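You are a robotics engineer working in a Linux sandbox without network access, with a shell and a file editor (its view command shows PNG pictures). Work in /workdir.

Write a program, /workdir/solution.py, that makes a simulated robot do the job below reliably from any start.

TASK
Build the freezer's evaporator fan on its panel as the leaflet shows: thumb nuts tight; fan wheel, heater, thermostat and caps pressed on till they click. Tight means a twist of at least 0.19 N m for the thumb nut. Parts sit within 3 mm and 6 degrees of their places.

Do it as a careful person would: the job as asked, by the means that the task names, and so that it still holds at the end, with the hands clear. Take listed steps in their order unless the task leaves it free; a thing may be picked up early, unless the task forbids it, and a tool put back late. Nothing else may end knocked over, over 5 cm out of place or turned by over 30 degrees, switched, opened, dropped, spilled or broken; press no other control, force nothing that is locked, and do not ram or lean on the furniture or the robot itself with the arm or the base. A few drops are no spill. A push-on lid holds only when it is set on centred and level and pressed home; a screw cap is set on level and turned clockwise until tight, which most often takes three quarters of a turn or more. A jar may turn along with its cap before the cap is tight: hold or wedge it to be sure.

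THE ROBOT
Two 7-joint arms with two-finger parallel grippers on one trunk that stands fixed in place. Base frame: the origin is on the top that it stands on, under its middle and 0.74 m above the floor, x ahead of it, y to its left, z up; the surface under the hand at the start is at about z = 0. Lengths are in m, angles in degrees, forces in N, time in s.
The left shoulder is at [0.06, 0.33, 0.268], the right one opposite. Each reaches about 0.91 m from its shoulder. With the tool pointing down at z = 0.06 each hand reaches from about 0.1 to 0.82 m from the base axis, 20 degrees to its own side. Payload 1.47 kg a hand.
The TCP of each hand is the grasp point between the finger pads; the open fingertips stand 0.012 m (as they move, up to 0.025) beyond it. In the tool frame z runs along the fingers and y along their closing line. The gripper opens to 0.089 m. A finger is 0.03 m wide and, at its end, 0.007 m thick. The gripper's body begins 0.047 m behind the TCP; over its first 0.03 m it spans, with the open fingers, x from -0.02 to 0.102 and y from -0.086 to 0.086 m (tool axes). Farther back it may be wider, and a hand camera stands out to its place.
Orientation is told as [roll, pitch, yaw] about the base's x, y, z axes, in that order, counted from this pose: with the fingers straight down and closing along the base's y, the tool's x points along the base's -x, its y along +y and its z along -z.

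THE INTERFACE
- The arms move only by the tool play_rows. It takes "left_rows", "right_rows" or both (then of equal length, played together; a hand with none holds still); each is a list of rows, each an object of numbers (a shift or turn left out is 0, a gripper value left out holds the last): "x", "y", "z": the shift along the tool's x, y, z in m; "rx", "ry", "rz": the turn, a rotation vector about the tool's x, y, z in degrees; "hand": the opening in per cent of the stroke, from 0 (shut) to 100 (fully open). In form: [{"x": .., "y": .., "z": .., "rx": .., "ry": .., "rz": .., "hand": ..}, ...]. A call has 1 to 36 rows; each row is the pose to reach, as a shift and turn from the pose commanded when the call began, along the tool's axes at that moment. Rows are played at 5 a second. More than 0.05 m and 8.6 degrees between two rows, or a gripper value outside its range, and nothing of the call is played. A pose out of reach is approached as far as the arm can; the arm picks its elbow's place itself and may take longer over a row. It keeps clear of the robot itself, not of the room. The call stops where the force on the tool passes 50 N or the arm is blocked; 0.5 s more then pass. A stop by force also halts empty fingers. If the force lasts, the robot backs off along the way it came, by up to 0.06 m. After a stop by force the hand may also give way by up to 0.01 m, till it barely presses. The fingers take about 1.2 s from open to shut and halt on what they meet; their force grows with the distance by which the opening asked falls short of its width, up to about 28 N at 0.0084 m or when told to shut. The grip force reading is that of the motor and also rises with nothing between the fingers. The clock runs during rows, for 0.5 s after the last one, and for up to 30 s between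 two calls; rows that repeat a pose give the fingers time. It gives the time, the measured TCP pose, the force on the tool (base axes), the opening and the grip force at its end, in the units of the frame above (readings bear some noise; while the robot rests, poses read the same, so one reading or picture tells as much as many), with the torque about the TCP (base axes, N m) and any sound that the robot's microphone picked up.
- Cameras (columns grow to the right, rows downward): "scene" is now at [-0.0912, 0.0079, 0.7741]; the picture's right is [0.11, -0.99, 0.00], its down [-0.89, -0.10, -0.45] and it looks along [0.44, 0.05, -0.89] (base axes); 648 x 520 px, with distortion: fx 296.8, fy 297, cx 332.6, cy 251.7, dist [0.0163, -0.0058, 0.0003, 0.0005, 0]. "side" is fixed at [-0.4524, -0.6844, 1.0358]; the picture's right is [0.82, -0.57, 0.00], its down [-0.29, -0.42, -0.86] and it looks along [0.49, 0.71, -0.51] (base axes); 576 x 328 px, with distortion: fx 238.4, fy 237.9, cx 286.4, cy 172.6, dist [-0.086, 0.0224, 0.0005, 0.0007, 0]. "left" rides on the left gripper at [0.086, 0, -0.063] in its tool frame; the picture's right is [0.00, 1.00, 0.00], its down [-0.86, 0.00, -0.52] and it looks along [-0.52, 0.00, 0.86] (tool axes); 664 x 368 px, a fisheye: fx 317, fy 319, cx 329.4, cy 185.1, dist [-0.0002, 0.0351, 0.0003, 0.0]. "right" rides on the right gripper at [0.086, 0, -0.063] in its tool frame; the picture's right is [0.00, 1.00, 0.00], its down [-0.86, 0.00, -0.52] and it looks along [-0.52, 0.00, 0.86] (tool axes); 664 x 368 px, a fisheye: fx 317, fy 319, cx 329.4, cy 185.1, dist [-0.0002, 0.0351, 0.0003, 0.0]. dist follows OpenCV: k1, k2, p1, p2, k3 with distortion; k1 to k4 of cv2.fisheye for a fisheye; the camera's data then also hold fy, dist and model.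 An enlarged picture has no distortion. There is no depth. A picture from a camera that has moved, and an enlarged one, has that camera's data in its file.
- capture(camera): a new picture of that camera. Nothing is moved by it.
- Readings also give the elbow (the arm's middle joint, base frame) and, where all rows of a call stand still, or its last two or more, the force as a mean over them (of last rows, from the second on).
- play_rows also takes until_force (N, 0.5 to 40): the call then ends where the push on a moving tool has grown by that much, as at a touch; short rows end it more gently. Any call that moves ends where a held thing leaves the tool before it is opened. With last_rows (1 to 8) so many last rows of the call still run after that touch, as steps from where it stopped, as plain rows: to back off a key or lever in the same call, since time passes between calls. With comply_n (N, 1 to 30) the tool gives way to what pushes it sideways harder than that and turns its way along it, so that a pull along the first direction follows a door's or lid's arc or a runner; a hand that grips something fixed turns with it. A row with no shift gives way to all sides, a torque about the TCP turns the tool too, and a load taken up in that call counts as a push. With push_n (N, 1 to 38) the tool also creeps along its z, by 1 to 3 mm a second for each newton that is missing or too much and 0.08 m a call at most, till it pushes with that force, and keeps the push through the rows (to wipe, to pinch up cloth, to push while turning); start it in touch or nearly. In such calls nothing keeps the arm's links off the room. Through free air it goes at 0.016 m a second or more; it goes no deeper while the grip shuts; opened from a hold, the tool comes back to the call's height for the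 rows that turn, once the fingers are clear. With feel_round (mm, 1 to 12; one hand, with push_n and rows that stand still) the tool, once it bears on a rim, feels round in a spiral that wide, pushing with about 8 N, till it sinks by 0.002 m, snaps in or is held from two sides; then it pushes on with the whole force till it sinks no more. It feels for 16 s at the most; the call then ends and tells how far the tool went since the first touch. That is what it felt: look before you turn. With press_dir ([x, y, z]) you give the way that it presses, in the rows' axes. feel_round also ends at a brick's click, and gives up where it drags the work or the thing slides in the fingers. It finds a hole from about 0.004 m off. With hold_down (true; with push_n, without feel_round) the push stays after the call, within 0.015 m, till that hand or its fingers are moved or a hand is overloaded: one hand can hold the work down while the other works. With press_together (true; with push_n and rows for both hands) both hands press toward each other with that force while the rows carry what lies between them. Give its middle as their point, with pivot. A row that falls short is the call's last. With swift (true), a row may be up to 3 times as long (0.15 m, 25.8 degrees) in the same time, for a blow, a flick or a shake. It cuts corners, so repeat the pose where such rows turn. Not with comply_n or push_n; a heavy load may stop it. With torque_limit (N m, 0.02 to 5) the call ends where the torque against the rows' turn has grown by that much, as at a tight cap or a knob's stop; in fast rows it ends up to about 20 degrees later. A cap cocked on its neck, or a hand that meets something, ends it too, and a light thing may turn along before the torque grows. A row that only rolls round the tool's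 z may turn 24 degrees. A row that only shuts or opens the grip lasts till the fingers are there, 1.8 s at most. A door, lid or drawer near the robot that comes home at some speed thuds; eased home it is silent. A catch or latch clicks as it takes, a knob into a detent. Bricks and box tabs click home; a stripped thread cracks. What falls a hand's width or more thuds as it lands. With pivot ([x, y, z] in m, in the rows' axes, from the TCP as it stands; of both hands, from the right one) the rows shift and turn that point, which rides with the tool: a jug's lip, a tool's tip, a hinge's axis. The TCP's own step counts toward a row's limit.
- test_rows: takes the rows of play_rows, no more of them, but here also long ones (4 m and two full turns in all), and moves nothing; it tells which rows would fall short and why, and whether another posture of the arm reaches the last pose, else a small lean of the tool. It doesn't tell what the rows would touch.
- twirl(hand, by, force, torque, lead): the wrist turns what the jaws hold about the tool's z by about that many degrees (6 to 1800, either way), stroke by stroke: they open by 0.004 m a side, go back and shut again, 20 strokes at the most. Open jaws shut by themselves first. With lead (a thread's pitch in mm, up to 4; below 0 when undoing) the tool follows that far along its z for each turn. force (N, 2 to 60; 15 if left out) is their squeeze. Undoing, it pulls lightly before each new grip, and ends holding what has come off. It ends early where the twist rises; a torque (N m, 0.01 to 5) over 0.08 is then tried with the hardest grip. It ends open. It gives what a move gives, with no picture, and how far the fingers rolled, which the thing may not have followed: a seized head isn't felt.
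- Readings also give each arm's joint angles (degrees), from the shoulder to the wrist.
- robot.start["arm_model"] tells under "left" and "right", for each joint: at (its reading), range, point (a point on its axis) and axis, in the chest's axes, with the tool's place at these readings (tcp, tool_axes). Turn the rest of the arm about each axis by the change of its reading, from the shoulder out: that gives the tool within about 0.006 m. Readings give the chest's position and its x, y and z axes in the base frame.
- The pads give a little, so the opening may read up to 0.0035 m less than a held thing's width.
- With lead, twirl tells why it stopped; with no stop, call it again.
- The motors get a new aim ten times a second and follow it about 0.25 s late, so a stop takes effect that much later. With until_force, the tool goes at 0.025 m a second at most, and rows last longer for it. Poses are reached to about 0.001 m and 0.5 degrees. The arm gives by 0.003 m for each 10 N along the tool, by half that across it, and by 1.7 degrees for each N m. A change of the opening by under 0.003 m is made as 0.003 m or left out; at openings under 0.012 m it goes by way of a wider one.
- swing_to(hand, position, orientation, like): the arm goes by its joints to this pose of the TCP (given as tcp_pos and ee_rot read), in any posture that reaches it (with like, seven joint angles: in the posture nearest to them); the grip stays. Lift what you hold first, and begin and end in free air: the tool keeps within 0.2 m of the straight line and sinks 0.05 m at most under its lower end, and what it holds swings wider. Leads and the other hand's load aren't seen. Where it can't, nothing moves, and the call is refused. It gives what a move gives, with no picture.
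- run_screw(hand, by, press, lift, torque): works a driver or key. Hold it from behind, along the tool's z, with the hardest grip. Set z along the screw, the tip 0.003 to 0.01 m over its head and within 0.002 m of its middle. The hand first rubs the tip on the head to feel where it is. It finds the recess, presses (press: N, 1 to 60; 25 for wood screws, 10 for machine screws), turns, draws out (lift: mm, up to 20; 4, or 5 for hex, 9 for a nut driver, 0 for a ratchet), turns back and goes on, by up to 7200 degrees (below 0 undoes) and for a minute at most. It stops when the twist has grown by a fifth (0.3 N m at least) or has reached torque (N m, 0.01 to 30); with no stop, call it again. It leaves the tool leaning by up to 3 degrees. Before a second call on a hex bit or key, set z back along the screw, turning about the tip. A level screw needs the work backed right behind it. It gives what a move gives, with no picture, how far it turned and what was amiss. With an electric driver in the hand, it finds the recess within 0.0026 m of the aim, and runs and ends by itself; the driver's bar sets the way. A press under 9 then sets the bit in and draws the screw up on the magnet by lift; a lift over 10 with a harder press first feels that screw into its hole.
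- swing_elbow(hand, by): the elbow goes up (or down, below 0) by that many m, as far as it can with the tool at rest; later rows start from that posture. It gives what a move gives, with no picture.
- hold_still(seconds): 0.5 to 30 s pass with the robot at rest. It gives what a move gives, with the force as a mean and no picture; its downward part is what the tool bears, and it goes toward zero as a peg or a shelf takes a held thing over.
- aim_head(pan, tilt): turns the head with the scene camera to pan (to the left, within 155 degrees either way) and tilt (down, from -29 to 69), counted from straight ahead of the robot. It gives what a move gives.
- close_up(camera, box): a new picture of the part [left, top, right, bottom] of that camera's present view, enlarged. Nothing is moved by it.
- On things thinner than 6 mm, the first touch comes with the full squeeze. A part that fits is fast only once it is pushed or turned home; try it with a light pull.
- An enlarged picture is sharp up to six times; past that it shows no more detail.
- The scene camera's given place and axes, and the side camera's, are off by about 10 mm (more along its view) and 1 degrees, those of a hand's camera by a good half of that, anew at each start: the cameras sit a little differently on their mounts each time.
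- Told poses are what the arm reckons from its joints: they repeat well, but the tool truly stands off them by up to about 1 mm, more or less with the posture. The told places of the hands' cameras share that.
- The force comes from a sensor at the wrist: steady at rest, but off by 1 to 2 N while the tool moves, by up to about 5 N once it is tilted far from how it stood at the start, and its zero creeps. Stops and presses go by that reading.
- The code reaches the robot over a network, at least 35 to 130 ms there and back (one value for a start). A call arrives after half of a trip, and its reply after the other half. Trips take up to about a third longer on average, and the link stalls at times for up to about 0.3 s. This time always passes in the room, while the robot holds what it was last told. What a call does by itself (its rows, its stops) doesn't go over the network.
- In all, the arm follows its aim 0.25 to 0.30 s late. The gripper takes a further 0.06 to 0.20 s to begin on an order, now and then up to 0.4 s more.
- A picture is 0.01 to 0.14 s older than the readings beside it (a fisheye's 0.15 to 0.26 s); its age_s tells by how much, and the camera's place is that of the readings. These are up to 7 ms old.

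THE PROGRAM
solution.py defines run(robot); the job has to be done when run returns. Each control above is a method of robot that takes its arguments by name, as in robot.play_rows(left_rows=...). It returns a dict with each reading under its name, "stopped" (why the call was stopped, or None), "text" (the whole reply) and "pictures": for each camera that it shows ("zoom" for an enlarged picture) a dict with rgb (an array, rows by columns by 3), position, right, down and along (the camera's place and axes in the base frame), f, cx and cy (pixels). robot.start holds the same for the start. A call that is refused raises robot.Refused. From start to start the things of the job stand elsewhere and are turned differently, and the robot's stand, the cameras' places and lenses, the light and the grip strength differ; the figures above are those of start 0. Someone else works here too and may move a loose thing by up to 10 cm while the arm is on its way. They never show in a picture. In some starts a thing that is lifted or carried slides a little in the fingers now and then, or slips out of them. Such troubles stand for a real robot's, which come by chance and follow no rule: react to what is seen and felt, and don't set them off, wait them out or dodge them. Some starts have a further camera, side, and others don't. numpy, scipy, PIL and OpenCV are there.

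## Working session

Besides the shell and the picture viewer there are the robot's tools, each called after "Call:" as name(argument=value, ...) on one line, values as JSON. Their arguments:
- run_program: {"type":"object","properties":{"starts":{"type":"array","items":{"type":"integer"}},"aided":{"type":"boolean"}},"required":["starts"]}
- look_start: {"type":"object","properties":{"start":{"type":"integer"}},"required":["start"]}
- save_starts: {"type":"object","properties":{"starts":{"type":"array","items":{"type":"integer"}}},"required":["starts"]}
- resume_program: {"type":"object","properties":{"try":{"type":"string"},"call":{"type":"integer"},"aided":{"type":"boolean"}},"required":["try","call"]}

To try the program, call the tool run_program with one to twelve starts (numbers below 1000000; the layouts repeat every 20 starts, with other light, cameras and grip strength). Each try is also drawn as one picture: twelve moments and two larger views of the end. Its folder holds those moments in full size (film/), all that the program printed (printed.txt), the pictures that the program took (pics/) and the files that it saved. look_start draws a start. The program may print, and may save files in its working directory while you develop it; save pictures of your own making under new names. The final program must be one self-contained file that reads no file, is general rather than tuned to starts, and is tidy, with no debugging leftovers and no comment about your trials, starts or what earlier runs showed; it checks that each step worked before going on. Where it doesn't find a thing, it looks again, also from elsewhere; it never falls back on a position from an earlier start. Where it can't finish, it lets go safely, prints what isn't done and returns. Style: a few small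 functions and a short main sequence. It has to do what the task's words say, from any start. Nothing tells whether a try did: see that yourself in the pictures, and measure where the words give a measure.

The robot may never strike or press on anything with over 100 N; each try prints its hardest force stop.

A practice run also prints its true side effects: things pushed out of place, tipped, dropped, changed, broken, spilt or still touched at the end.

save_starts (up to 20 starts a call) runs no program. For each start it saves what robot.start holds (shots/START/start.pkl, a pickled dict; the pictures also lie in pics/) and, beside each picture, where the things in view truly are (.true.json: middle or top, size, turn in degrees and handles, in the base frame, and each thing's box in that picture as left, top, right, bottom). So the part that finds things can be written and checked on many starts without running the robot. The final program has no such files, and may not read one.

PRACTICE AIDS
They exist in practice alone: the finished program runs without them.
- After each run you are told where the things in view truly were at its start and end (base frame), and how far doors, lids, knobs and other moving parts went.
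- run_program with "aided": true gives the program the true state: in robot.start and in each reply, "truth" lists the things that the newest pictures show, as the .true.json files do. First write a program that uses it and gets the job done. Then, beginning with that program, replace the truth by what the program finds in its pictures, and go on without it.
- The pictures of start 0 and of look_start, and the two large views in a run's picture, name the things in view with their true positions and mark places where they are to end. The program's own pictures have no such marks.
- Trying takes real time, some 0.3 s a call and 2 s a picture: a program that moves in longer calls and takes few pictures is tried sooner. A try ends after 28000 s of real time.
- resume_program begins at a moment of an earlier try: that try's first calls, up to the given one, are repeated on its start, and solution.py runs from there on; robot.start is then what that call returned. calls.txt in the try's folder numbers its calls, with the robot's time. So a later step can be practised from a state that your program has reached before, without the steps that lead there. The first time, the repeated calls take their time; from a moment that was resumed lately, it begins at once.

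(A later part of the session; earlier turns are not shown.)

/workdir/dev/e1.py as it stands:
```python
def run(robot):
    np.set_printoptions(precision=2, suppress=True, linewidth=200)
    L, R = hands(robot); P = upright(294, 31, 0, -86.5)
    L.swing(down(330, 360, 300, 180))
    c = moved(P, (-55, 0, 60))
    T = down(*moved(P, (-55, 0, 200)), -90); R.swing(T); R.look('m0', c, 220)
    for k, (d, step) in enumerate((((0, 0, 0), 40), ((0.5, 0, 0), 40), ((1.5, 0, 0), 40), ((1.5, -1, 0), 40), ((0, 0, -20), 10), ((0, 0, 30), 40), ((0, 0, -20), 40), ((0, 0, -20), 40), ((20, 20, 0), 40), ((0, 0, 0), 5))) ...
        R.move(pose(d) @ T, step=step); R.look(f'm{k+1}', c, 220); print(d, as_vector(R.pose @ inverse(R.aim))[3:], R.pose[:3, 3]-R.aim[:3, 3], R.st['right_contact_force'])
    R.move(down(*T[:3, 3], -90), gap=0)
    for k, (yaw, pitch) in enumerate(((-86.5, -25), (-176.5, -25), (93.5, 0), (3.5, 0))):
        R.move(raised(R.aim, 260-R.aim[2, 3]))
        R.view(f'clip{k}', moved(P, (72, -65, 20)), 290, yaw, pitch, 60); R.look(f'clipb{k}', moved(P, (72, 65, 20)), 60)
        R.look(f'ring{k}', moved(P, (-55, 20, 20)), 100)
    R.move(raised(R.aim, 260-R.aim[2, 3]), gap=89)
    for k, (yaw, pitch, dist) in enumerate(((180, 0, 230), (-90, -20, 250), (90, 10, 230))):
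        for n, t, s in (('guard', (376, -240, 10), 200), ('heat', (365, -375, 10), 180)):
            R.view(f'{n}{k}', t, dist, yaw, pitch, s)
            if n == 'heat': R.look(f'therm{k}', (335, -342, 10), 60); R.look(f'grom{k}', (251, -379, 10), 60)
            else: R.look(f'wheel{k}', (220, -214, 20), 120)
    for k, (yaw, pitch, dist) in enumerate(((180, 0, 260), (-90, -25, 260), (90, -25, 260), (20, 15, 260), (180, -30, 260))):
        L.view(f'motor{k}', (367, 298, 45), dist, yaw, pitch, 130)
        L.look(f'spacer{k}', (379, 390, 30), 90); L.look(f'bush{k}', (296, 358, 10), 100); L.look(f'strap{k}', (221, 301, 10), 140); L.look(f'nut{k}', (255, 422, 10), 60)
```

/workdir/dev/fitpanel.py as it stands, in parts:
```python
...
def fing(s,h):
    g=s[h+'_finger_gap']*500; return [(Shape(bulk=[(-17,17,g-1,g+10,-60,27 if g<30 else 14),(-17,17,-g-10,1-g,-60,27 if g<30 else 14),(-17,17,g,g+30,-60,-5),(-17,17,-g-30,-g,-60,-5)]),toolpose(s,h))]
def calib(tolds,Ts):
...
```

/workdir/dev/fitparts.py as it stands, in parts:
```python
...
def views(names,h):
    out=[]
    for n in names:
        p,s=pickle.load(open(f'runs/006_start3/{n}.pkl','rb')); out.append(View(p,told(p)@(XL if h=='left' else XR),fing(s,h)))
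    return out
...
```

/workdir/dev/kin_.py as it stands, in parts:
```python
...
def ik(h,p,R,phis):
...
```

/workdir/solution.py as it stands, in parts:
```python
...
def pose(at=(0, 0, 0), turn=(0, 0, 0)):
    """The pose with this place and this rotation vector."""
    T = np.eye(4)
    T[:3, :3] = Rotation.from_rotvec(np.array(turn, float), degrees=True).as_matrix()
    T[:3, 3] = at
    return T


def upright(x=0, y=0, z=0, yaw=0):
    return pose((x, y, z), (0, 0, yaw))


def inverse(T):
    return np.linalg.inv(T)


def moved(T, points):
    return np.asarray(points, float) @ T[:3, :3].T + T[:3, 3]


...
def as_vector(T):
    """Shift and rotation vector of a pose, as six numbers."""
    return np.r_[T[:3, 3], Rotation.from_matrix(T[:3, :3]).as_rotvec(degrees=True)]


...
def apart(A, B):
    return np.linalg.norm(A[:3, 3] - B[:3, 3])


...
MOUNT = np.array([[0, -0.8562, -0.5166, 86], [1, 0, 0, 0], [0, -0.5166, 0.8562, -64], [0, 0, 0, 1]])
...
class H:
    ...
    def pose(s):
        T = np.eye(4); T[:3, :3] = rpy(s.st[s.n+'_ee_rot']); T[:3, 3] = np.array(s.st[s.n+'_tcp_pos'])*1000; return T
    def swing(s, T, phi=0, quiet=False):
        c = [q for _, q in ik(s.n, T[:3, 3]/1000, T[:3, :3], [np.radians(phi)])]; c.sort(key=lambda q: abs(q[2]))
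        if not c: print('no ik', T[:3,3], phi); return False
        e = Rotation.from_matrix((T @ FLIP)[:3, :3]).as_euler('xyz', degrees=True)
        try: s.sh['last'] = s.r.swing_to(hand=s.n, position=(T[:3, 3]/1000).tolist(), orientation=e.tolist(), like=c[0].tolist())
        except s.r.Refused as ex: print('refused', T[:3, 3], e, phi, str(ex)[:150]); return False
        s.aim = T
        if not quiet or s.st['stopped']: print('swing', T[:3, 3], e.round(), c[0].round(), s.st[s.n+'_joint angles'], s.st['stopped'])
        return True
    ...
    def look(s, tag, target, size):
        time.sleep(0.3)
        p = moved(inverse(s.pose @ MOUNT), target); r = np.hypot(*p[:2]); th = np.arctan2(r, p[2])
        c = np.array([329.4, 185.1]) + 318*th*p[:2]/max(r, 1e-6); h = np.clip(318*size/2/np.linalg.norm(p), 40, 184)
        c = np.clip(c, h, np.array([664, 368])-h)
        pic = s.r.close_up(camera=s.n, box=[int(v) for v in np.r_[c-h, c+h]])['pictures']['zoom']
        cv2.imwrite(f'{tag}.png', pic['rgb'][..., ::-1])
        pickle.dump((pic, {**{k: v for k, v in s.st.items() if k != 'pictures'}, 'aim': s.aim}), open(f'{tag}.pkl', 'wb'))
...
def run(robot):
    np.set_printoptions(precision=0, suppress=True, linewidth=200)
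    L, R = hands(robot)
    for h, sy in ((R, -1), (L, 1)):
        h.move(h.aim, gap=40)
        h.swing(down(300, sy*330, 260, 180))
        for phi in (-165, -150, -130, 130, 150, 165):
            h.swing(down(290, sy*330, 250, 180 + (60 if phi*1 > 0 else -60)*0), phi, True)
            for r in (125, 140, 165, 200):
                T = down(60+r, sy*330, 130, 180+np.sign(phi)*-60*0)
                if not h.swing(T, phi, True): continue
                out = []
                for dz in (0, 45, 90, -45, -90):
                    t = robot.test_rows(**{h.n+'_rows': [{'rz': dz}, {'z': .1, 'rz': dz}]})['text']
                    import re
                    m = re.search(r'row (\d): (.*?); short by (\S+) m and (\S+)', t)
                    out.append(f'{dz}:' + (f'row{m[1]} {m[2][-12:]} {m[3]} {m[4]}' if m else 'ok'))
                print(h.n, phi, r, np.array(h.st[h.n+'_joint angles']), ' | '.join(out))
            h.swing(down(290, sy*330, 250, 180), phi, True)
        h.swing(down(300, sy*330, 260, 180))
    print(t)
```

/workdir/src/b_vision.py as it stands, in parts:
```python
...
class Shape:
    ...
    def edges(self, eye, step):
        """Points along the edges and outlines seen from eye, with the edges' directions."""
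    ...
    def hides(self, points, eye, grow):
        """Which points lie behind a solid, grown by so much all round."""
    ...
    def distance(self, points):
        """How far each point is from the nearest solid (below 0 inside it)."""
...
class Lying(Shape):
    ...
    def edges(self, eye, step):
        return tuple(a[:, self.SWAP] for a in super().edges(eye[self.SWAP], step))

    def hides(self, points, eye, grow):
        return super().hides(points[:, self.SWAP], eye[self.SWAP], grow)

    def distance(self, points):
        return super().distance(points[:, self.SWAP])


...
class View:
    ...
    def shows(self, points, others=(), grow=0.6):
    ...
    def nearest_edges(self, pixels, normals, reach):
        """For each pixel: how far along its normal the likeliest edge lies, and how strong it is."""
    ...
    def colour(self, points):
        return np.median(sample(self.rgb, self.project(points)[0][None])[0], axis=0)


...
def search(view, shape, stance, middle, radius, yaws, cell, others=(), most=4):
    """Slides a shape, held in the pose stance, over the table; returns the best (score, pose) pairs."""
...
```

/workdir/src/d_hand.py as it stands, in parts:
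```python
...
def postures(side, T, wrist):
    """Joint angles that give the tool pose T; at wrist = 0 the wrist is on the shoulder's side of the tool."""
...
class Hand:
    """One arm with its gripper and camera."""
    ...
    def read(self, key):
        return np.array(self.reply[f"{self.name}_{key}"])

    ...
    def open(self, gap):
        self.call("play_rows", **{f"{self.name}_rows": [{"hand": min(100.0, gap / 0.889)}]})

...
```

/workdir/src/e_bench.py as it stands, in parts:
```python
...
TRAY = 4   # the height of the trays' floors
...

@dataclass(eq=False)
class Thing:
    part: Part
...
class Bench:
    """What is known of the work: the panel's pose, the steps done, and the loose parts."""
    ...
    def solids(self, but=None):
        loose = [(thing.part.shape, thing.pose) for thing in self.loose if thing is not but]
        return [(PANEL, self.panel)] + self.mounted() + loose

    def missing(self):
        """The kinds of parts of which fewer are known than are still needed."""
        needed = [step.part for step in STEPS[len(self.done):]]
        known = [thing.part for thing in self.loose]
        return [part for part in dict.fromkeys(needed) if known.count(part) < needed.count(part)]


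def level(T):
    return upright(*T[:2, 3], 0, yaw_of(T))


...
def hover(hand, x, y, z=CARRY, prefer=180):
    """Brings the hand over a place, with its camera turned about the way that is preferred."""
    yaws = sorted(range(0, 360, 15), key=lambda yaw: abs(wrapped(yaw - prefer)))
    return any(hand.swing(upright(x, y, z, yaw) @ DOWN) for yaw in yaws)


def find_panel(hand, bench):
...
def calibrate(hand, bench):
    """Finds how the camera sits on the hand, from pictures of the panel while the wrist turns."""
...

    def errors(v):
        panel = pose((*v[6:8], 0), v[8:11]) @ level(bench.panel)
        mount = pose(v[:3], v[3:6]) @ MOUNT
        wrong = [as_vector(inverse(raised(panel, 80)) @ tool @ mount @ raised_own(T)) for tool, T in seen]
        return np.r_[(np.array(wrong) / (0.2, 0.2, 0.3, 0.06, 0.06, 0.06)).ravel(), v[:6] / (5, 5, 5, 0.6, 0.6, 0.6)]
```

```bash
cd /workdir; python3 - <<'E'
s=open('src/e_bench.py').read()
i=s.index("    def errors(v):")
s=s[:i]+'''    def errors(v):
        panel, mount = level(bench.panel) @ pose((*v[6:8], 0), v[8:]), pose(v[:3], v[3:6]) @ MOUNT
        wrong = [as_vector(inverse(panel @ upright(z=80)) @ tool @ mount @ T @ upright(z=80)) for tool, T in seen]
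        return np.r_[(np.array(wrong) / (0.2, 0.2, 0.3, 0.08, 0.08, 0.08)).ravel(), v[:6] / (5, 5, 5, 0.6, 0.6, 0.6)]

    best = least_squares(errors, np.zeros(11), loss="soft_l1").x
    hand.mount = pose(best[:3], best[3:6]) @ MOUNT
    bench.panel = level(bench.panel @ upright(*best[6:8], 0, best[10]))


def has_colour(view, part, T):
    radius, height = part.patch
    a = np.arange(12) * np.pi / 6
    return COLOURS[part.colour](*view.colour(moved(T, np.c_[radius * np.cos(a), radius * np.sin(a), 0 * a + height])))


def share_in_sight(view, part, T, others):
    """How much of a part's outline the picture would show."""
    eye = moved(inverse(T), view.camera[:3, 3])
    points = part.shape.edges(eye, 3)[0]
    return view.shows(moved(T, points[~part.shape.hides(points, eye, -0.2)]), others).mean()


def fit_loose(view, part, start, others, slack=3.0):
    """The pose of a loose part near start, or None if the picture doesn't show it there."""
    turn = 3 if part.period else 0.01
    found = fit([view], part.shape, start, (slack, slack, 1.5, 0.1, 0.1, turn), slack, others)
    if found.share > 0.55 and found.count > 15 and has_colour(view, part, found.pose):
        return found.pose


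def overlaps(part, T, solids):
    points = moved(T, part.shape.edges(np.array([0, 0, 500.0]), 4)[0])
    return any(shape.distance(moved(inverse(place), points)).min() < -2 for shape, place in solids)


def survey(hand, bench):
    """Brings the list of loose parts up to date with what lies under the hand."""
    view, middle = hand.look(), hand.pose[:2, 3]
    for thing in list(bench.loose):
        others = bench.solids(but=thing)
        if np.hypot(*(thing.pose[:2, 3] - middle)) < 150 and share_in_sight(view, thing.part, thing.pose, others) > 0.6:
            found = fit_loose(view, thing.part, thing.pose, others)
            if found is None:
                bench.loose.remove(thing)
            else:
                thing.pose = found
    for part in sorted(bench.missing(), key=lambda part: -part.size):
        cell = 3 if part.period else 1.5
        yaws = np.arange(0, part.period or 1, 90 * cell / part.size)
        tiles = [middle + (x, y) for x in (-90, 0, 90) for y in (-90, 0, 90)]
        guesses = [guess for tile in tiles for guess in search(view, part.shape, upright(z=TRAY + part.rest), tile, 48, yaws, cell)]
        for score, start in sorted(guesses, key=lambda guess: -guess[0])[:12]:
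            if part in bench.missing() and score > 0.3 and not overlaps(part, start, bench.solids()):
                found = fit_loose(view, part, start, bench.solids())
                if found is not None and share_in_sight(view, part, found, bench.solids()) > 0.6:
                    bench.loose.append(Thing(part, found))
'''
s=s.replace('''@dataclass(eq=False)
class Thing:''','''class Trouble(Exception):
    """The job can't go on."""


@dataclass(eq=False)
class Thing:''')
open('src/e_bench.py','w').write(s)
E
cat > dev/debug.py <<'E'


# ================================================================ development hooks
import pickle, base64, zlib, os
np.set_printoptions(precision=2, suppress=True, linewidth=220)
DBG = {"n": 0, "calls": 0, "pics": True, "last": None, "items": [], "t": 0}
def say(*a): print(f"[{DBG['calls']} {DBG['t']:.0f}s]", *a)
def _name(shape):
    for k, v in globals().items():
        if v is shape or (isinstance(v, Part) and v.shape is shape): return k
    return "?"
def _flush():
    v = DBG["last"]
    if v is None or not DBG["pics"]: return
    im = np.ascontiguousarray(v.rgb[..., ::-1].astype(np.uint8)); raw = im.copy()
    for shape, T, others, share in DBG["items"]:
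        P, px, n = v.edges(shape, T, 5 * apart(v.camera, T) / v.lens[0, 0], others)
        if not len(P): continue
        off, st = v.nearest_edges(px, n, 2.5)
        for p, o, t in zip(px, off, st):
            cv2.circle(im, tuple(np.round(p * 16).astype(int)), 14, ((0, 255, 0) if share > .45 else (255, 200, 0)) if t > 0 and abs(o) < 1.3 else (0, 0, 255), -1, cv2.LINE_AA, 4)
    cv2.putText(im, v.tag, (5, 18), 0, .6, (0, 255, 255), 2)
    cv2.imwrite(f"v{v.tag}.jpg", im, [1, 88])
    pickle.dump(dict(png=cv2.imencode(".jpg", raw, [1, 97])[1], lens=v.lens, camera=v.camera, tool=v.tool, gap=v.gap, state=v.state), open(f"v{v.tag}.pkl", "wb"))
    DBG["last"], DBG["items"] = None, []
_look, _fit = Hand.look, fit
def look(self, *a, **k):
    _flush(); v = _look(self, *a, **k); DBG["n"] += 1
    v.tag, v.tool, v.gap, v.state = f"{DBG['calls']:04d}", self.pose, self.gap, dump_state(); DBG["last"] = v; return v
Hand.look = look
def fit(views, shape, start, slack, reach=3.0, others=(), frame=None):
    f = _fit(views, shape, start, slack, reach, others, frame)
    if views[-1] is DBG["last"]:
        DBG["items"] = [i for i in DBG["items"] if not (apart(i[1], f.pose) < 12 and (i[0] is shape or i[0] is PANEL))] + [(shape, f.pose, list(others), f.share)]
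    if DBG.get("fits", True) and shape is not PANEL and (f.share > .4 or apart(views[-1].camera, start) < 200):
        sd = np.sqrt(np.diag(np.linalg.inv(f.information)))
        say("   fit", _name(shape), f"{f.share:.2f}/{f.count}", as_vector(f.pose), "d", np.r_[f.pose[:3, 3] - start[:3, 3], as_vector(f.pose @ inverse(start))[3:]], "sd", sd[:3])
    return f
def dump_state():
    if "bench" not in DBG: return None
    b, hs = DBG["bench"], DBG["hands"]
    return dict(panel=b.panel, done=len(b.done), loose=[(_name(t.part.shape), t.pose) for t in b.loose],
                hands=[(h.mount, h.part and _name(h.part.shape), h.held, h.parked) for h in hs], extra={k: v for k, v in vars(b).items() if k not in ("panel", "done", "loose")})
def load_state(s, b, hs):
    b.panel, b.done, b.loose = s["panel"], STEPS[:s["done"]], [Thing(globals()[n], T) for n, T in s["loose"]]
    for k, v in s.get("extra", {}).items(): setattr(b, k, v)
    for h, (m, p, held, parked) in zip(hs, s["hands"]): h.mount, h.part, h.held, h.parked = m, p and globals()[p], held, parked
_hinit, _binit = Hand.__init__, Bench.__init__
def hinit(self, *a):
    _hinit(self, *a); DBG.setdefault("hands", []).append(self)
def binit(self, *a):
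    _binit(self, *a); DBG["bench"] = self
Hand.__init__, Bench.__init__ = hinit, binit
class Spy:
    def __init__(s, r): s.r, s.start, s.Refused = r, r.start, r.Refused
    def __getattr__(s, k):
        f = getattr(s.r, k)
        def g(**a):
            DBG["calls"] += 1
            try: r = f(**a)
            except s.r.Refused as e:
                say("REFUSED", k, {x: y for x, y in a.items() if "rows" not in x and x != "like"}, str(e)[:200]); raise
            DBG["t"] = r.get("time", DBG["t"])
            h = a.get("hand") or ("left" if "left_rows" in a else "right")
            extra = [l for l in r["text"].split("\n") if not l.startswith(("time", "left", "right", "chest", "head"))]
            if k == "test_rows":
                if "short" in r["text"]: say("test", r["text"][:200])
            elif k not in ("close_up", "capture") and (DBG.get("moves", True) or extra):
                say(k, h, {x: y for x, y in a.items() if "rows" not in x and x not in ("like", "hand", "position", "orientation")} or "", np.array(r[h + "_tcp_pos"]) * 1000, r[h + "_ee_rot"], "F", r[h + "_contact_force"], "gap", round(r[h + "_finger_gap"] * 1000, 1),
                    np.round(r[h + "_joint angles"]).astype(int) if k == "swing_to" else "", *extra)
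            return r
        return g
E
cat > dev/e3.py <<'E'
def run(robot):
    robot = Spy(robot)
    left, right = Hand(robot, "left"), Hand(robot, "right"); bench = Bench()
    hover(left, 240, 520, 300, 180)
    find_panel(right, bench); calibrate(right, bench); say("mount", as_vector(right.mount @ inverse(MOUNT)), as_vector(bench.panel))
    for x, y in ((300, -290), (330, -170)):
        hover(right, x, y); survey(right, bench); say([p.name for p in bench.missing()])
    hover(right, 240, -520, 300, 180)
    calibrate(left, bench); say("mount", as_vector(left.mount @ inverse(MOUNT)), as_vector(bench.panel))
    for x, y in ((300, 350), (280, 470)):
        hover(left, x, y); survey(left, bench); say([p.name for p in bench.missing()])
    for t in bench.loose: print(t.part.name, as_vector(t.pose))
    _flush()
E
cat > dev/mk.sh <<'E'
cd /workdir; cat src/[a-z]_*.py dev/debug.py "$@" > solution.py
E
sh dev/mk.sh dev/e3.py; python3 -c "exec(open('solution.py').read())
for side in (1,-1):
  print(postures(side,upright(300,330*side,260,150)@DOWN,0)[0].round(), postures(side,upright(225,330*side,130,180)@DOWN,150*side)[0].round())
exec(open('dev/kin_.py').read())
T=upright(300,330,260,150)@DOWN
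print(ik('left',T[:3,3]/1000,T[:3,:3],[0])[0][1].round());T=upright(300,-330,260,150)@DOWN;print(ik('right',T[:3,3]/1000,T[:3,:3],[0])[0][1].round())"
```

```text
[  0. -49.   0. 151.   0.  78. -30.] [  47.  -28.  -33.  157.  160.  -49. -150.]
[ -0. -49.  -0. 151.  -0.  78.  30.] [  47.  -28.  -33.  157.  160.  -49. -150.]
[  0. -49.   0. 151.   0.  78. -30.]
[ -0. -49.  -0. 151.  -0.  78.  30.]
```

Call:
run_program(starts=[3,8,19])

```text
start 3: the program ran to its end; ended at 85 s after 28 calls; force stops 0; side effects: none; picture: runs/008_start3/film.png
truly, at the start (base frame, m): fan panel middle [0.294, 0.031, 0.073], turned -87.0 degrees; motor bush middle [0.312, 0.434, 0.011], turned -81.0 degrees; motor bush middle [0.321, 0.377, 0.011], turned -81.0 degrees; fan motor middle [0.367, 0.298, 0.053], turned -81.0 degrees; long spacer middle [0.371, 0.445, 0.032], turned -81.0 degrees; long spacer middle [0.379, 0.39, 0.032], turned -81.0 degrees; motor strap middle [0.221, 0.301, 0.009], turned -81.0 degrees; fan guard middle [0.376, -0.24, 0.012], turned -90.0 degrees; red grommet middle [0.251, -0.379, 0.01], turned -62.0 degrees; red grommet middle [0.238, -0.332, 0.01], turned -115.0 degrees; red grommet middle [0.221, -0.298, 0.01], turned -90.0 degrees; red grommet middle [0.184, -0.296, 0.01], turned 157.0 degrees; thumb nut middle [0.255, 0.422, 0.011], turned -81.0 degrees; thumb nut middle [0.2, 0.414, 0.011], turned -81.0 degrees; evaporator fan wheel middle [0.22, -0.214, 0.019], turned -90.0 degrees; push cap middle [0.271, 0.339, 0.014], turned -81.0 degrees
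truly, at the end (base frame, m): fan panel middle [0.294, 0.031, 0.073], turned -87.0 degrees; motor bush middle [0.312, 0.434, 0.011], turned -81.0 degrees; motor bush middle [0.321, 0.377, 0.011], turned -81.0 degrees; fan motor middle [0.367, 0.298, 0.053], turned -81.0 degrees; long spacer middle [0.371, 0.445, 0.032], turned -81.0 degrees; long spacer middle [0.379, 0.39, 0.032], turned -81.0 degrees; motor strap middle [0.221, 0.301, 0.009], turned -81.0 degrees; fan guard middle [0.376, -0.24, 0.012], turned -90.0 degrees; red grommet middle [0.251, -0.379, 0.01], turned -62.0 degrees; red grommet middle [0.238, -0.332, 0.01], turned -115.0 degrees; red grommet middle [0.221, -0.298, 0.01], turned -90.0 degrees; red grommet middle [0.184, -0.296, 0.01], turned 157.0 degrees; thumb nut middle [0.255, 0.422, 0.011], turned -81.0 degrees; thumb nut middle [0.2, 0.414, 0.011], turned -81.0 degrees; evaporator fan wheel middle [0.22, -0.214, 0.019], turned -90.0 degrees; push cap middle [0.271, 0.339, 0.014], turned -81.0 degrees
 4.15   0.01   0.    -0.  ] d [ 0.58 -0.67  0.15  0.01  0.   -0.  ] sd [0.12 0.29 1.37]
[26 78s]    fit SPACER 0.92/64 [371.52 444.79   4.13   0.01   0.    -0.  ] d [ 0.22 -0.11  0.13  0.01  0.   -0.  ] sd [0.14 0.54 1.35]
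[26 78s] []
[27 85s] swing_to left  [280. 470. 245.] [0.1, 0.1, 180.0] F [0.3, -0.3, 0.2] gap 88.8 [-33 -44   0 151   0  73 -33]
[28 85s]    fit NUT 0.81/54 [254.42 422.59   3.78   0.    -0.    -0.  ] d [-1.36 -0.82  0.23  0.   -0.   -0.  ] sd [0.56 0.32 1.39]
[28 85s]    fit NUT 0.83/53 [199.04 414.78   3.78   0.01  -0.    -0.  ] d [-1.47 -0.86  0.13  0.   -0.    0.  ] sd [0.81 0.37 1.38]
[28 85s]    fit BUSH 0.88/56 [319.56 376.3    3.16  -0.    -0.    -0.  ] d [-1.23 -0.77 -0.24 -0.   -0.    0.  ] sd [0.27 0.47 1.35]
[28 85s]    fit BUSH 0.84/57 [311.36 433.88   3.47   0.01   0.     0.  ] d [-1.25 -0.67  0.02  0.   -0.   -0.  ] sd [0.31 0.26 1.38]
[28 85s]    fit CAP 0.84/61 [233.98 376.31   4.37   0.     0.    -0.  ] d [-1.22 -0.56  0.38  0.    0.   -0.  ] sd [0.67 0.5  1.41]
[28 85s]    fit CAP 0.85/61 [269.63 339.21   4.29   0.    -0.     0.  ] d [-1.24 -0.43  0.26  0.   -0.   -0.  ] sd [0.49 0.66 1.4 ]
[28 85s]    fit SPACER 0.86/63 [377.95 389.74   4.16   0.01   0.02  -0.  ] d [-1.44 -0.5   0.   -0.    0.02  0.  ] sd [0.15 0.46 1.35]
[28 85s]    fit SPACER 0.97/65 [370.23 443.91   3.98  -0.01   0.01  -0.  ] d [-1.29 -0.88 -0.15 -0.01  0.01  0.  ] sd [0.13 0.23 1.38]
[28 85s] []
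guard [ 377.7  -241.11    4.27   -0.01    0.03    0.47]
heater [ 369.37 -381.75   10.58   -0.     -0.     90.16]
fan wheel [ 221.75 -216.36    4.32   -0.01    0.02    0.64]
thermostat [ 340.61 -346.01    3.69   -0.     -0.      0.  ]
grommet [ 185.14 -297.7     3.74   -0.      0.     -0.  ]
grommet [ 222.11 -299.45    3.82   -0.      0.      0.  ]
grommet [ 239.28 -333.29    3.94   -0.      0.      0.  ]
grommet [ 252.38 -380.2     3.78   -0.     -0.      0.  ]
cap [ 316.88 -177.33    3.86   -0.      0.      0.  ]
strap [220.08 302.14   2.21   0.     0.    98.27]
motor [352.56 295.57   6.59  -0.01   0.02 -81.95]
thumb nut [254.42 422.59   3.78   0.    -0.    -0.  ]
thumb nut [199.04 414.78   3.78   0.01  -0.    -0.  ]
bush [319.56 376.3    3.16  -0.    -0.    -0.  ]
bush [311.36 433.88   3.47   0.01   0.     0.  ]
cap [283.75 250.95   4.31   0.    -0.    -0.  ]
cap [233.98 376.31   4.37   0.     0.    -0.  ]
cap [269.63 339.21   4.29   0.    -0.     0.  ]
spacer [377.95 389.74   4.16   0.01   0.02  -0.  ]
spacer [370.23 443.91   3.98  -0.01   0.01  -0.  ]

start 8: the program ran to its end; ended at 83 s after 28 calls; force stops 0; side effects: none; picture: runs/008_start8/film.png
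truly, at the start (base frame, m): fan panel middle [0.368, 0.026, 0.073], turned -95.0 degrees; motor bush middle [0.388, 0.453, 0.011], turned -99.0 degrees; motor bush middle [0.379, 0.395, 0.011], turned -99.0 degrees; fan motor middle [0.4, 0.306, 0.053], turned -99.0 degrees; long spacer middle [0.447, 0.446, 0.032], turned -99.0 degrees; long spacer middle [0.439, 0.391, 0.032], turned -99.0 degrees; motor strap middle [0.261, 0.352, 0.009], turned -99.0 degrees; fan guard middle [0.426, -0.24, 0.012], turned -90.0 degrees; red grommet middle [0.286, -0.291, 0.01], turned -95.0 degrees; red grommet middle [0.283, -0.393, 0.01], turned -123.0 degrees; red grommet middle [0.248, -0.305, 0.01], turned -117.0 degrees; red grommet middle [0.271, -0.341, 0.01], turned -90.0 degrees; thumb nut middle [0.33, 0.458, 0.011], turned -99.0 degrees; thumb nut middle [0.274, 0.467, 0.011], turned -99.0 degrees; evaporator fan wheel middle [0.27, -0.214, 0.019], turned -90.0 degrees; push cap middle [0.32, 0.374, 0.014], turned -99.0 degrees
truly, at the end (base frame, m): fan panel middle [0.368, 0.026, 0.073], turned -95.0 degrees; motor bush middle [0.388, 0.453, 0.011], turned -99.0 degrees; motor bush middle [0.379, 0.395, 0.011], turned -99.0 degrees; fan motor middle [0.4, 0.306, 0.053], turned -99.0 degrees; long spacer middle [0.447, 0.446, 0.032], turned -99.0 degrees; long spacer middle [0.439, 0.391, 0.032], turned -99.0 degrees; motor strap middle [0.261, 0.352, 0.009], turned -99.0 degrees; fan guard middle [0.426, -0.24, 0.012], turned -90.0 degrees; red grommet middle [0.286, -0.291, 0.01], turned -95.0 degrees; red grommet middle [0.283, -0.393, 0.01], turned -123.0 degrees; red grommet middle [0.248, -0.305, 0.01], turned -117.0 degrees; red grommet middle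 [0.271, -0.341, 0.01], turned -90.0 degrees; thumb nut middle [0.33, 0.458, 0.011], turned -99.0 degrees; thumb nut middle [0.274, 0.467, 0.011], turned -99.0 degrees; evaporator fan wheel middle [0.27, -0.214, 0.019], turned -90.0 degrees; push cap middle [0.32, 0.374, 0.014], turned -99.0 degrees
 83s]    fit CAP 0.85/61 [313.4  328.6    4.18  -0.    -0.    -0.  ] d [-0.37 -0.81  0.19  0.   -0.    0.  ] sd [0.32 0.68 1.4 ]
[28 83s]    fit CAP 0.79/63 [320.16 373.08   4.09   0.     0.     0.  ] d [-0.37 -0.76  0.2   0.   -0.   -0.  ] sd [0.3  0.49 1.42]
[28 83s]    fit CAP 0.77/65 [296.92 419.11   4.19  -0.    -0.    -0.  ] d [-0.42 -0.64  0.1  -0.   -0.    0.  ] sd [0.4  0.3  1.43]
[28 83s]    fit HEATER 0.42/118 [221.8  344.84  11.19   0.     0.   171.22] d [-1.    0.64  0.19 -0.    0.   -1.58] sd [0.74 1.81 1.41]
[28 83s]    fit HEATER 0.42/130 [230.2  399.09  11.16   0.     0.   171.16] d [-1.6   0.89  0.16 -0.    0.   -1.64] sd [0.73 1.8  1.43]
[28 83s]    fit SPACER 0.43/63 [306.18 425.7    3.63   0.01   0.     0.  ] d [ 0.88  0.5  -0.37  0.01  0.    0.  ] sd [0.44 0.35 1.46]
[28 83s]    fit SPACER 0.42/64 [326.63 385.24   3.44  -0.     0.    -0.  ] d [ 0.33  0.54 -0.56 -0.    0.   -0.  ] sd [0.34 0.53 1.45]
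[28 83s]    fit SPACER 0.41/49 [330.07 462.08   4.18   0.    -0.    -0.  ] d [ 0.77  0.88  0.18  0.   -0.   -0.  ] sd [0.52 0.25 1.48]
[28 83s]    fit SPACER 0.51/49 [330.88 462.28   4.07   0.    -0.    -0.  ] d [ 0.08  2.58  0.07  0.   -0.   -0.  ] sd [0.56 0.23 1.47]
[28 83s]    fit SPACER 0.43/63 [306.18 425.7    3.63   0.01   0.     0.  ] d [ 0.88  0.5  -0.37  0.01  0.    0.  ] sd [0.44 0.35 1.46]
[28 83s]    fit SPACER 0.42/64 [326.63 385.24   3.44  -0.     0.    -0.  ] d [ 0.33  0.54 -0.56 -0.    0.   -0.  ] sd [0.34 0.53 1.45]
[28 83s]    fit SPACER 0.41/44 [385.68 456.72   3.96  -0.01   0.     0.  ] d [ 0.88  0.02 -0.04 -0.01  0.    0.  ] sd [0.45 0.21 1.47]
[28 83s] ['spacer', 'heater', 'guard']
fan wheel [ 270.69 -213.24    3.52    0.02   -0.      0.44]
thermostat [ 311.24 -349.21    3.51   -0.     -0.      0.  ]
grommet [ 286.95 -290.09    3.5    -0.     -0.     -0.  ]
grommet [ 284.03 -391.78    3.75   -0.      0.     -0.  ]
grommet [ 271.83 -340.06    3.77   -0.      0.      0.  ]
grommet [ 248.8  -304.27    3.84   -0.     -0.      0.  ]
strap [260.95 351.29   2.24  -0.01   0.    81.3 ]
motor [386.18 308.17   7.43  -0.    -0.   -98.63]
thumb nut [274.58 465.96   3.21   0.    -0.    -0.  ]
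thumb nut [329.82 457.37   2.76   0.     0.    -0.  ]
bush [379.01 394.23   3.33  -0.    -0.     0.  ]
bush [387.78 451.63   3.42   0.    -0.     0.  ]
cap [313.4  328.6    4.18  -0.    -0.    -0.  ]
cap [320.16 373.08   4.09   0.     0.     0.  ]
cap [296.92 419.11   4.19  -0.    -0.    -0.  ]
cap [307.08 285.07   4.06   0.    -0.    -0.  ]

start 19: the program ran to its end; ended at 96 s after 28 calls; force stops 0; side effects: none; picture: runs/008_start19/film.png
truly, at the start (base frame, m): fan panel middle [0.276, 0.163, 0.073], turned 169.0 degrees; motor bush middle [0.332, 0.557, 0.011], turned -85.0 degrees; motor bush middle [0.337, 0.5, 0.011], turned -85.0 degrees; fan motor middle [0.378, 0.418, 0.053], turned -85.0 degrees; long spacer middle [0.392, 0.564, 0.032], turned -85.0 degrees; long spacer middle [0.397, 0.51, 0.032], turned -85.0 degrees; motor strap middle [0.233, 0.43, 0.009], turned -85.0 degrees; fan guard middle [0.426, -0.14, 0.012], turned -90.0 degrees; red grommet middle [0.314, -0.232, 0.01], turned -27.0 degrees; red grommet middle [0.307, -0.272, 0.01], turned -16.0 degrees; red grommet middle [0.241, -0.197, 0.01], turned -5.0 degrees; red grommet middle [0.372, -0.029, 0.006], turned 93.0 degrees; thumb nut middle [0.275, 0.549, 0.011], turned -85.0 degrees; thumb nut middle [0.219, 0.545, 0.011], turned -85.0 degrees; evaporator fan wheel middle [0.27, -0.114, 0.019], turned -90.0 degrees; push cap middle [0.285, 0.465, 0.014], turned -85.0 degrees
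truly, at the end (base frame, m): fan panel middle [0.276, 0.163, 0.073], turned 169.0 degrees; motor bush middle [0.332, 0.557, 0.011], turned -85.0 degrees; motor bush middle [0.337, 0.5, 0.011], turned -85.0 degrees; fan motor middle [0.378, 0.418, 0.053], turned -85.0 degrees; long spacer middle [0.392, 0.564, 0.032], turned -85.0 degrees; long spacer middle [0.397, 0.51, 0.032], turned -85.0 degrees; motor strap middle [0.233, 0.43, 0.009], turned -85.0 degrees; fan guard middle [0.426, -0.14, 0.012], turned -90.0 degrees; red grommet middle [0.314, -0.232, 0.01], turned -27.0 degrees; red grommet middle [0.307, -0.272, 0.01], turned -16.0 degrees; red grommet middle [0.241, -0.197, 0.01], turned -5.0 degrees; red grommet middle [0.372, -0.029, 0.006], turned 93.0 degrees; thumb nut middle [0.275, 0.549, 0.011], turned -85.0 degrees; thumb nut middle [0.219, 0.545, 0.011], turned -85.0 degrees; evaporator fan wheel middle [0.27, -0.114, 0.019], turned -90.0 degrees; push cap middle [0.285, 0.465, 0.014], turned -85.0 degrees
1 150   0  74 -32]
[28 95s]    fit STRAP 0.98/137 [232.58 430.27   1.41  -0.01  -0.    95.13] d [-0.28 -0.25 -0.76  0.   -0.   -0.03] sd [0.37 0.23 0.84]
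[28 95s]    fit CAP 0.71/66 [293.38 375.75   3.74   0.    -0.    -0.  ] d [-0.03  0.41 -0.04  0.   -0.    0.  ] sd [0.38 0.55 1.41]
[28 95s]    fit CAP 0.74/65 [289.35 420.4    3.75  -0.    -0.     0.  ] d [-0.08  0.34 -0.1  -0.   -0.   -0.  ] sd [0.4  0.35 1.42]
[28 95s]    fit CAP 0.85/67 [285.35 465.16   3.75  -0.    -0.     0.  ] d [-0.07  0.36 -0.14 -0.   -0.   -0.  ] sd [0.42 0.18 1.42]
[28 95s]    fit NUT 0.80/56 [274.69 549.67   3.21   0.    -0.     0.  ] d [ 0.59  0.17 -0.79  0.   -0.    0.  ] sd [0.45 0.4  1.37]
[28 95s]    fit NUT 0.76/55 [219.07 544.71   3.39   0.    -0.     0.  ] d [ 0.47 -0.29 -0.61  0.   -0.    0.  ] sd [0.72 0.4  1.37]
[28 95s]    fit BUSH 0.65/37 [275.11 549.24   4.53   0.     0.     0.  ] d [ 1.01 -0.26  0.53  0.    0.    0.  ] sd [0.55 0.5  1.43]
[28 95s]    fit BUSH 0.66/35 [219.74 544.29   4.49   0.     0.     0.  ] d [-0.36 -0.71  0.49  0.    0.    0.  ] sd [0.79 0.5  1.41]
[28 95s]    fit BUSH 0.96/57 [337.4  499.86   3.77  -0.    -0.     0.  ] d [ 0.3  -0.14 -0.23 -0.   -0.    0.  ] sd [0.19 0.19 1.34]
[28 95s]    fit BUSH 0.95/57 [332.18 557.6    3.55   0.    -0.     0.  ] d [ 1.08  0.6  -0.45  0.   -0.    0.  ] sd [0.2  0.4  1.32]
[28 95s]    fit SPACER 0.59/58 [346.17 502.05   4.22   0.01  -0.01  -0.  ] d [ 0.07  0.55  0.22  0.01 -0.01 -0.  ] sd [0.22 0.39 1.46]
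[28 95s]    fit SPACER 0.40/52 [338.43 494.21   4.1    0.     0.    -0.  ] d [-0.17 -1.29  0.1   0.    0.   -0.  ] sd [0.5  0.31 1.48]
[28 95s] ['spacer', 'heater', 'guard']
thermostat [ 234.55 -251.15    3.04   -0.     -0.     -0.  ]
grommet [ 315.04 -232.52    3.44   -0.     -0.      0.  ]
grommet [ 307.69 -272.45    3.44   -0.      0.     -0.  ]
grommet [ 242.69 -196.89    3.63   -0.      0.     -0.  ]
fan wheel [ 272.41 -114.42    3.49    0.01   -0.01   -0.33]
grommet [375.46 -32.85   3.6    0.    -0.     0.  ]
cap [366.36 -80.93   3.98   0.    -0.     0.  ]
strap [232.58 430.27   1.41  -0.01  -0.    95.13]
motor [364.82 416.96   6.21   0.01  -0.03 -84.86]
cap [293.38 375.75   3.74   0.    -0.    -0.  ]
cap [289.35 420.4    3.75  -0.    -0.     0.  ]
cap [285.35 465.16   3.75  -0.    -0.     0.  ]
thumb nut [274.69 549.67   3.21   0.    -0.     0.  ]
thumb nut [219.07 544.71   3.39   0.    -0.     0.  ]
bush [337.4  499.86   3.77  -0.    -0.     0.  ]
bush [332.18 557.6    3.55   0.    -0.     0.  ]
```

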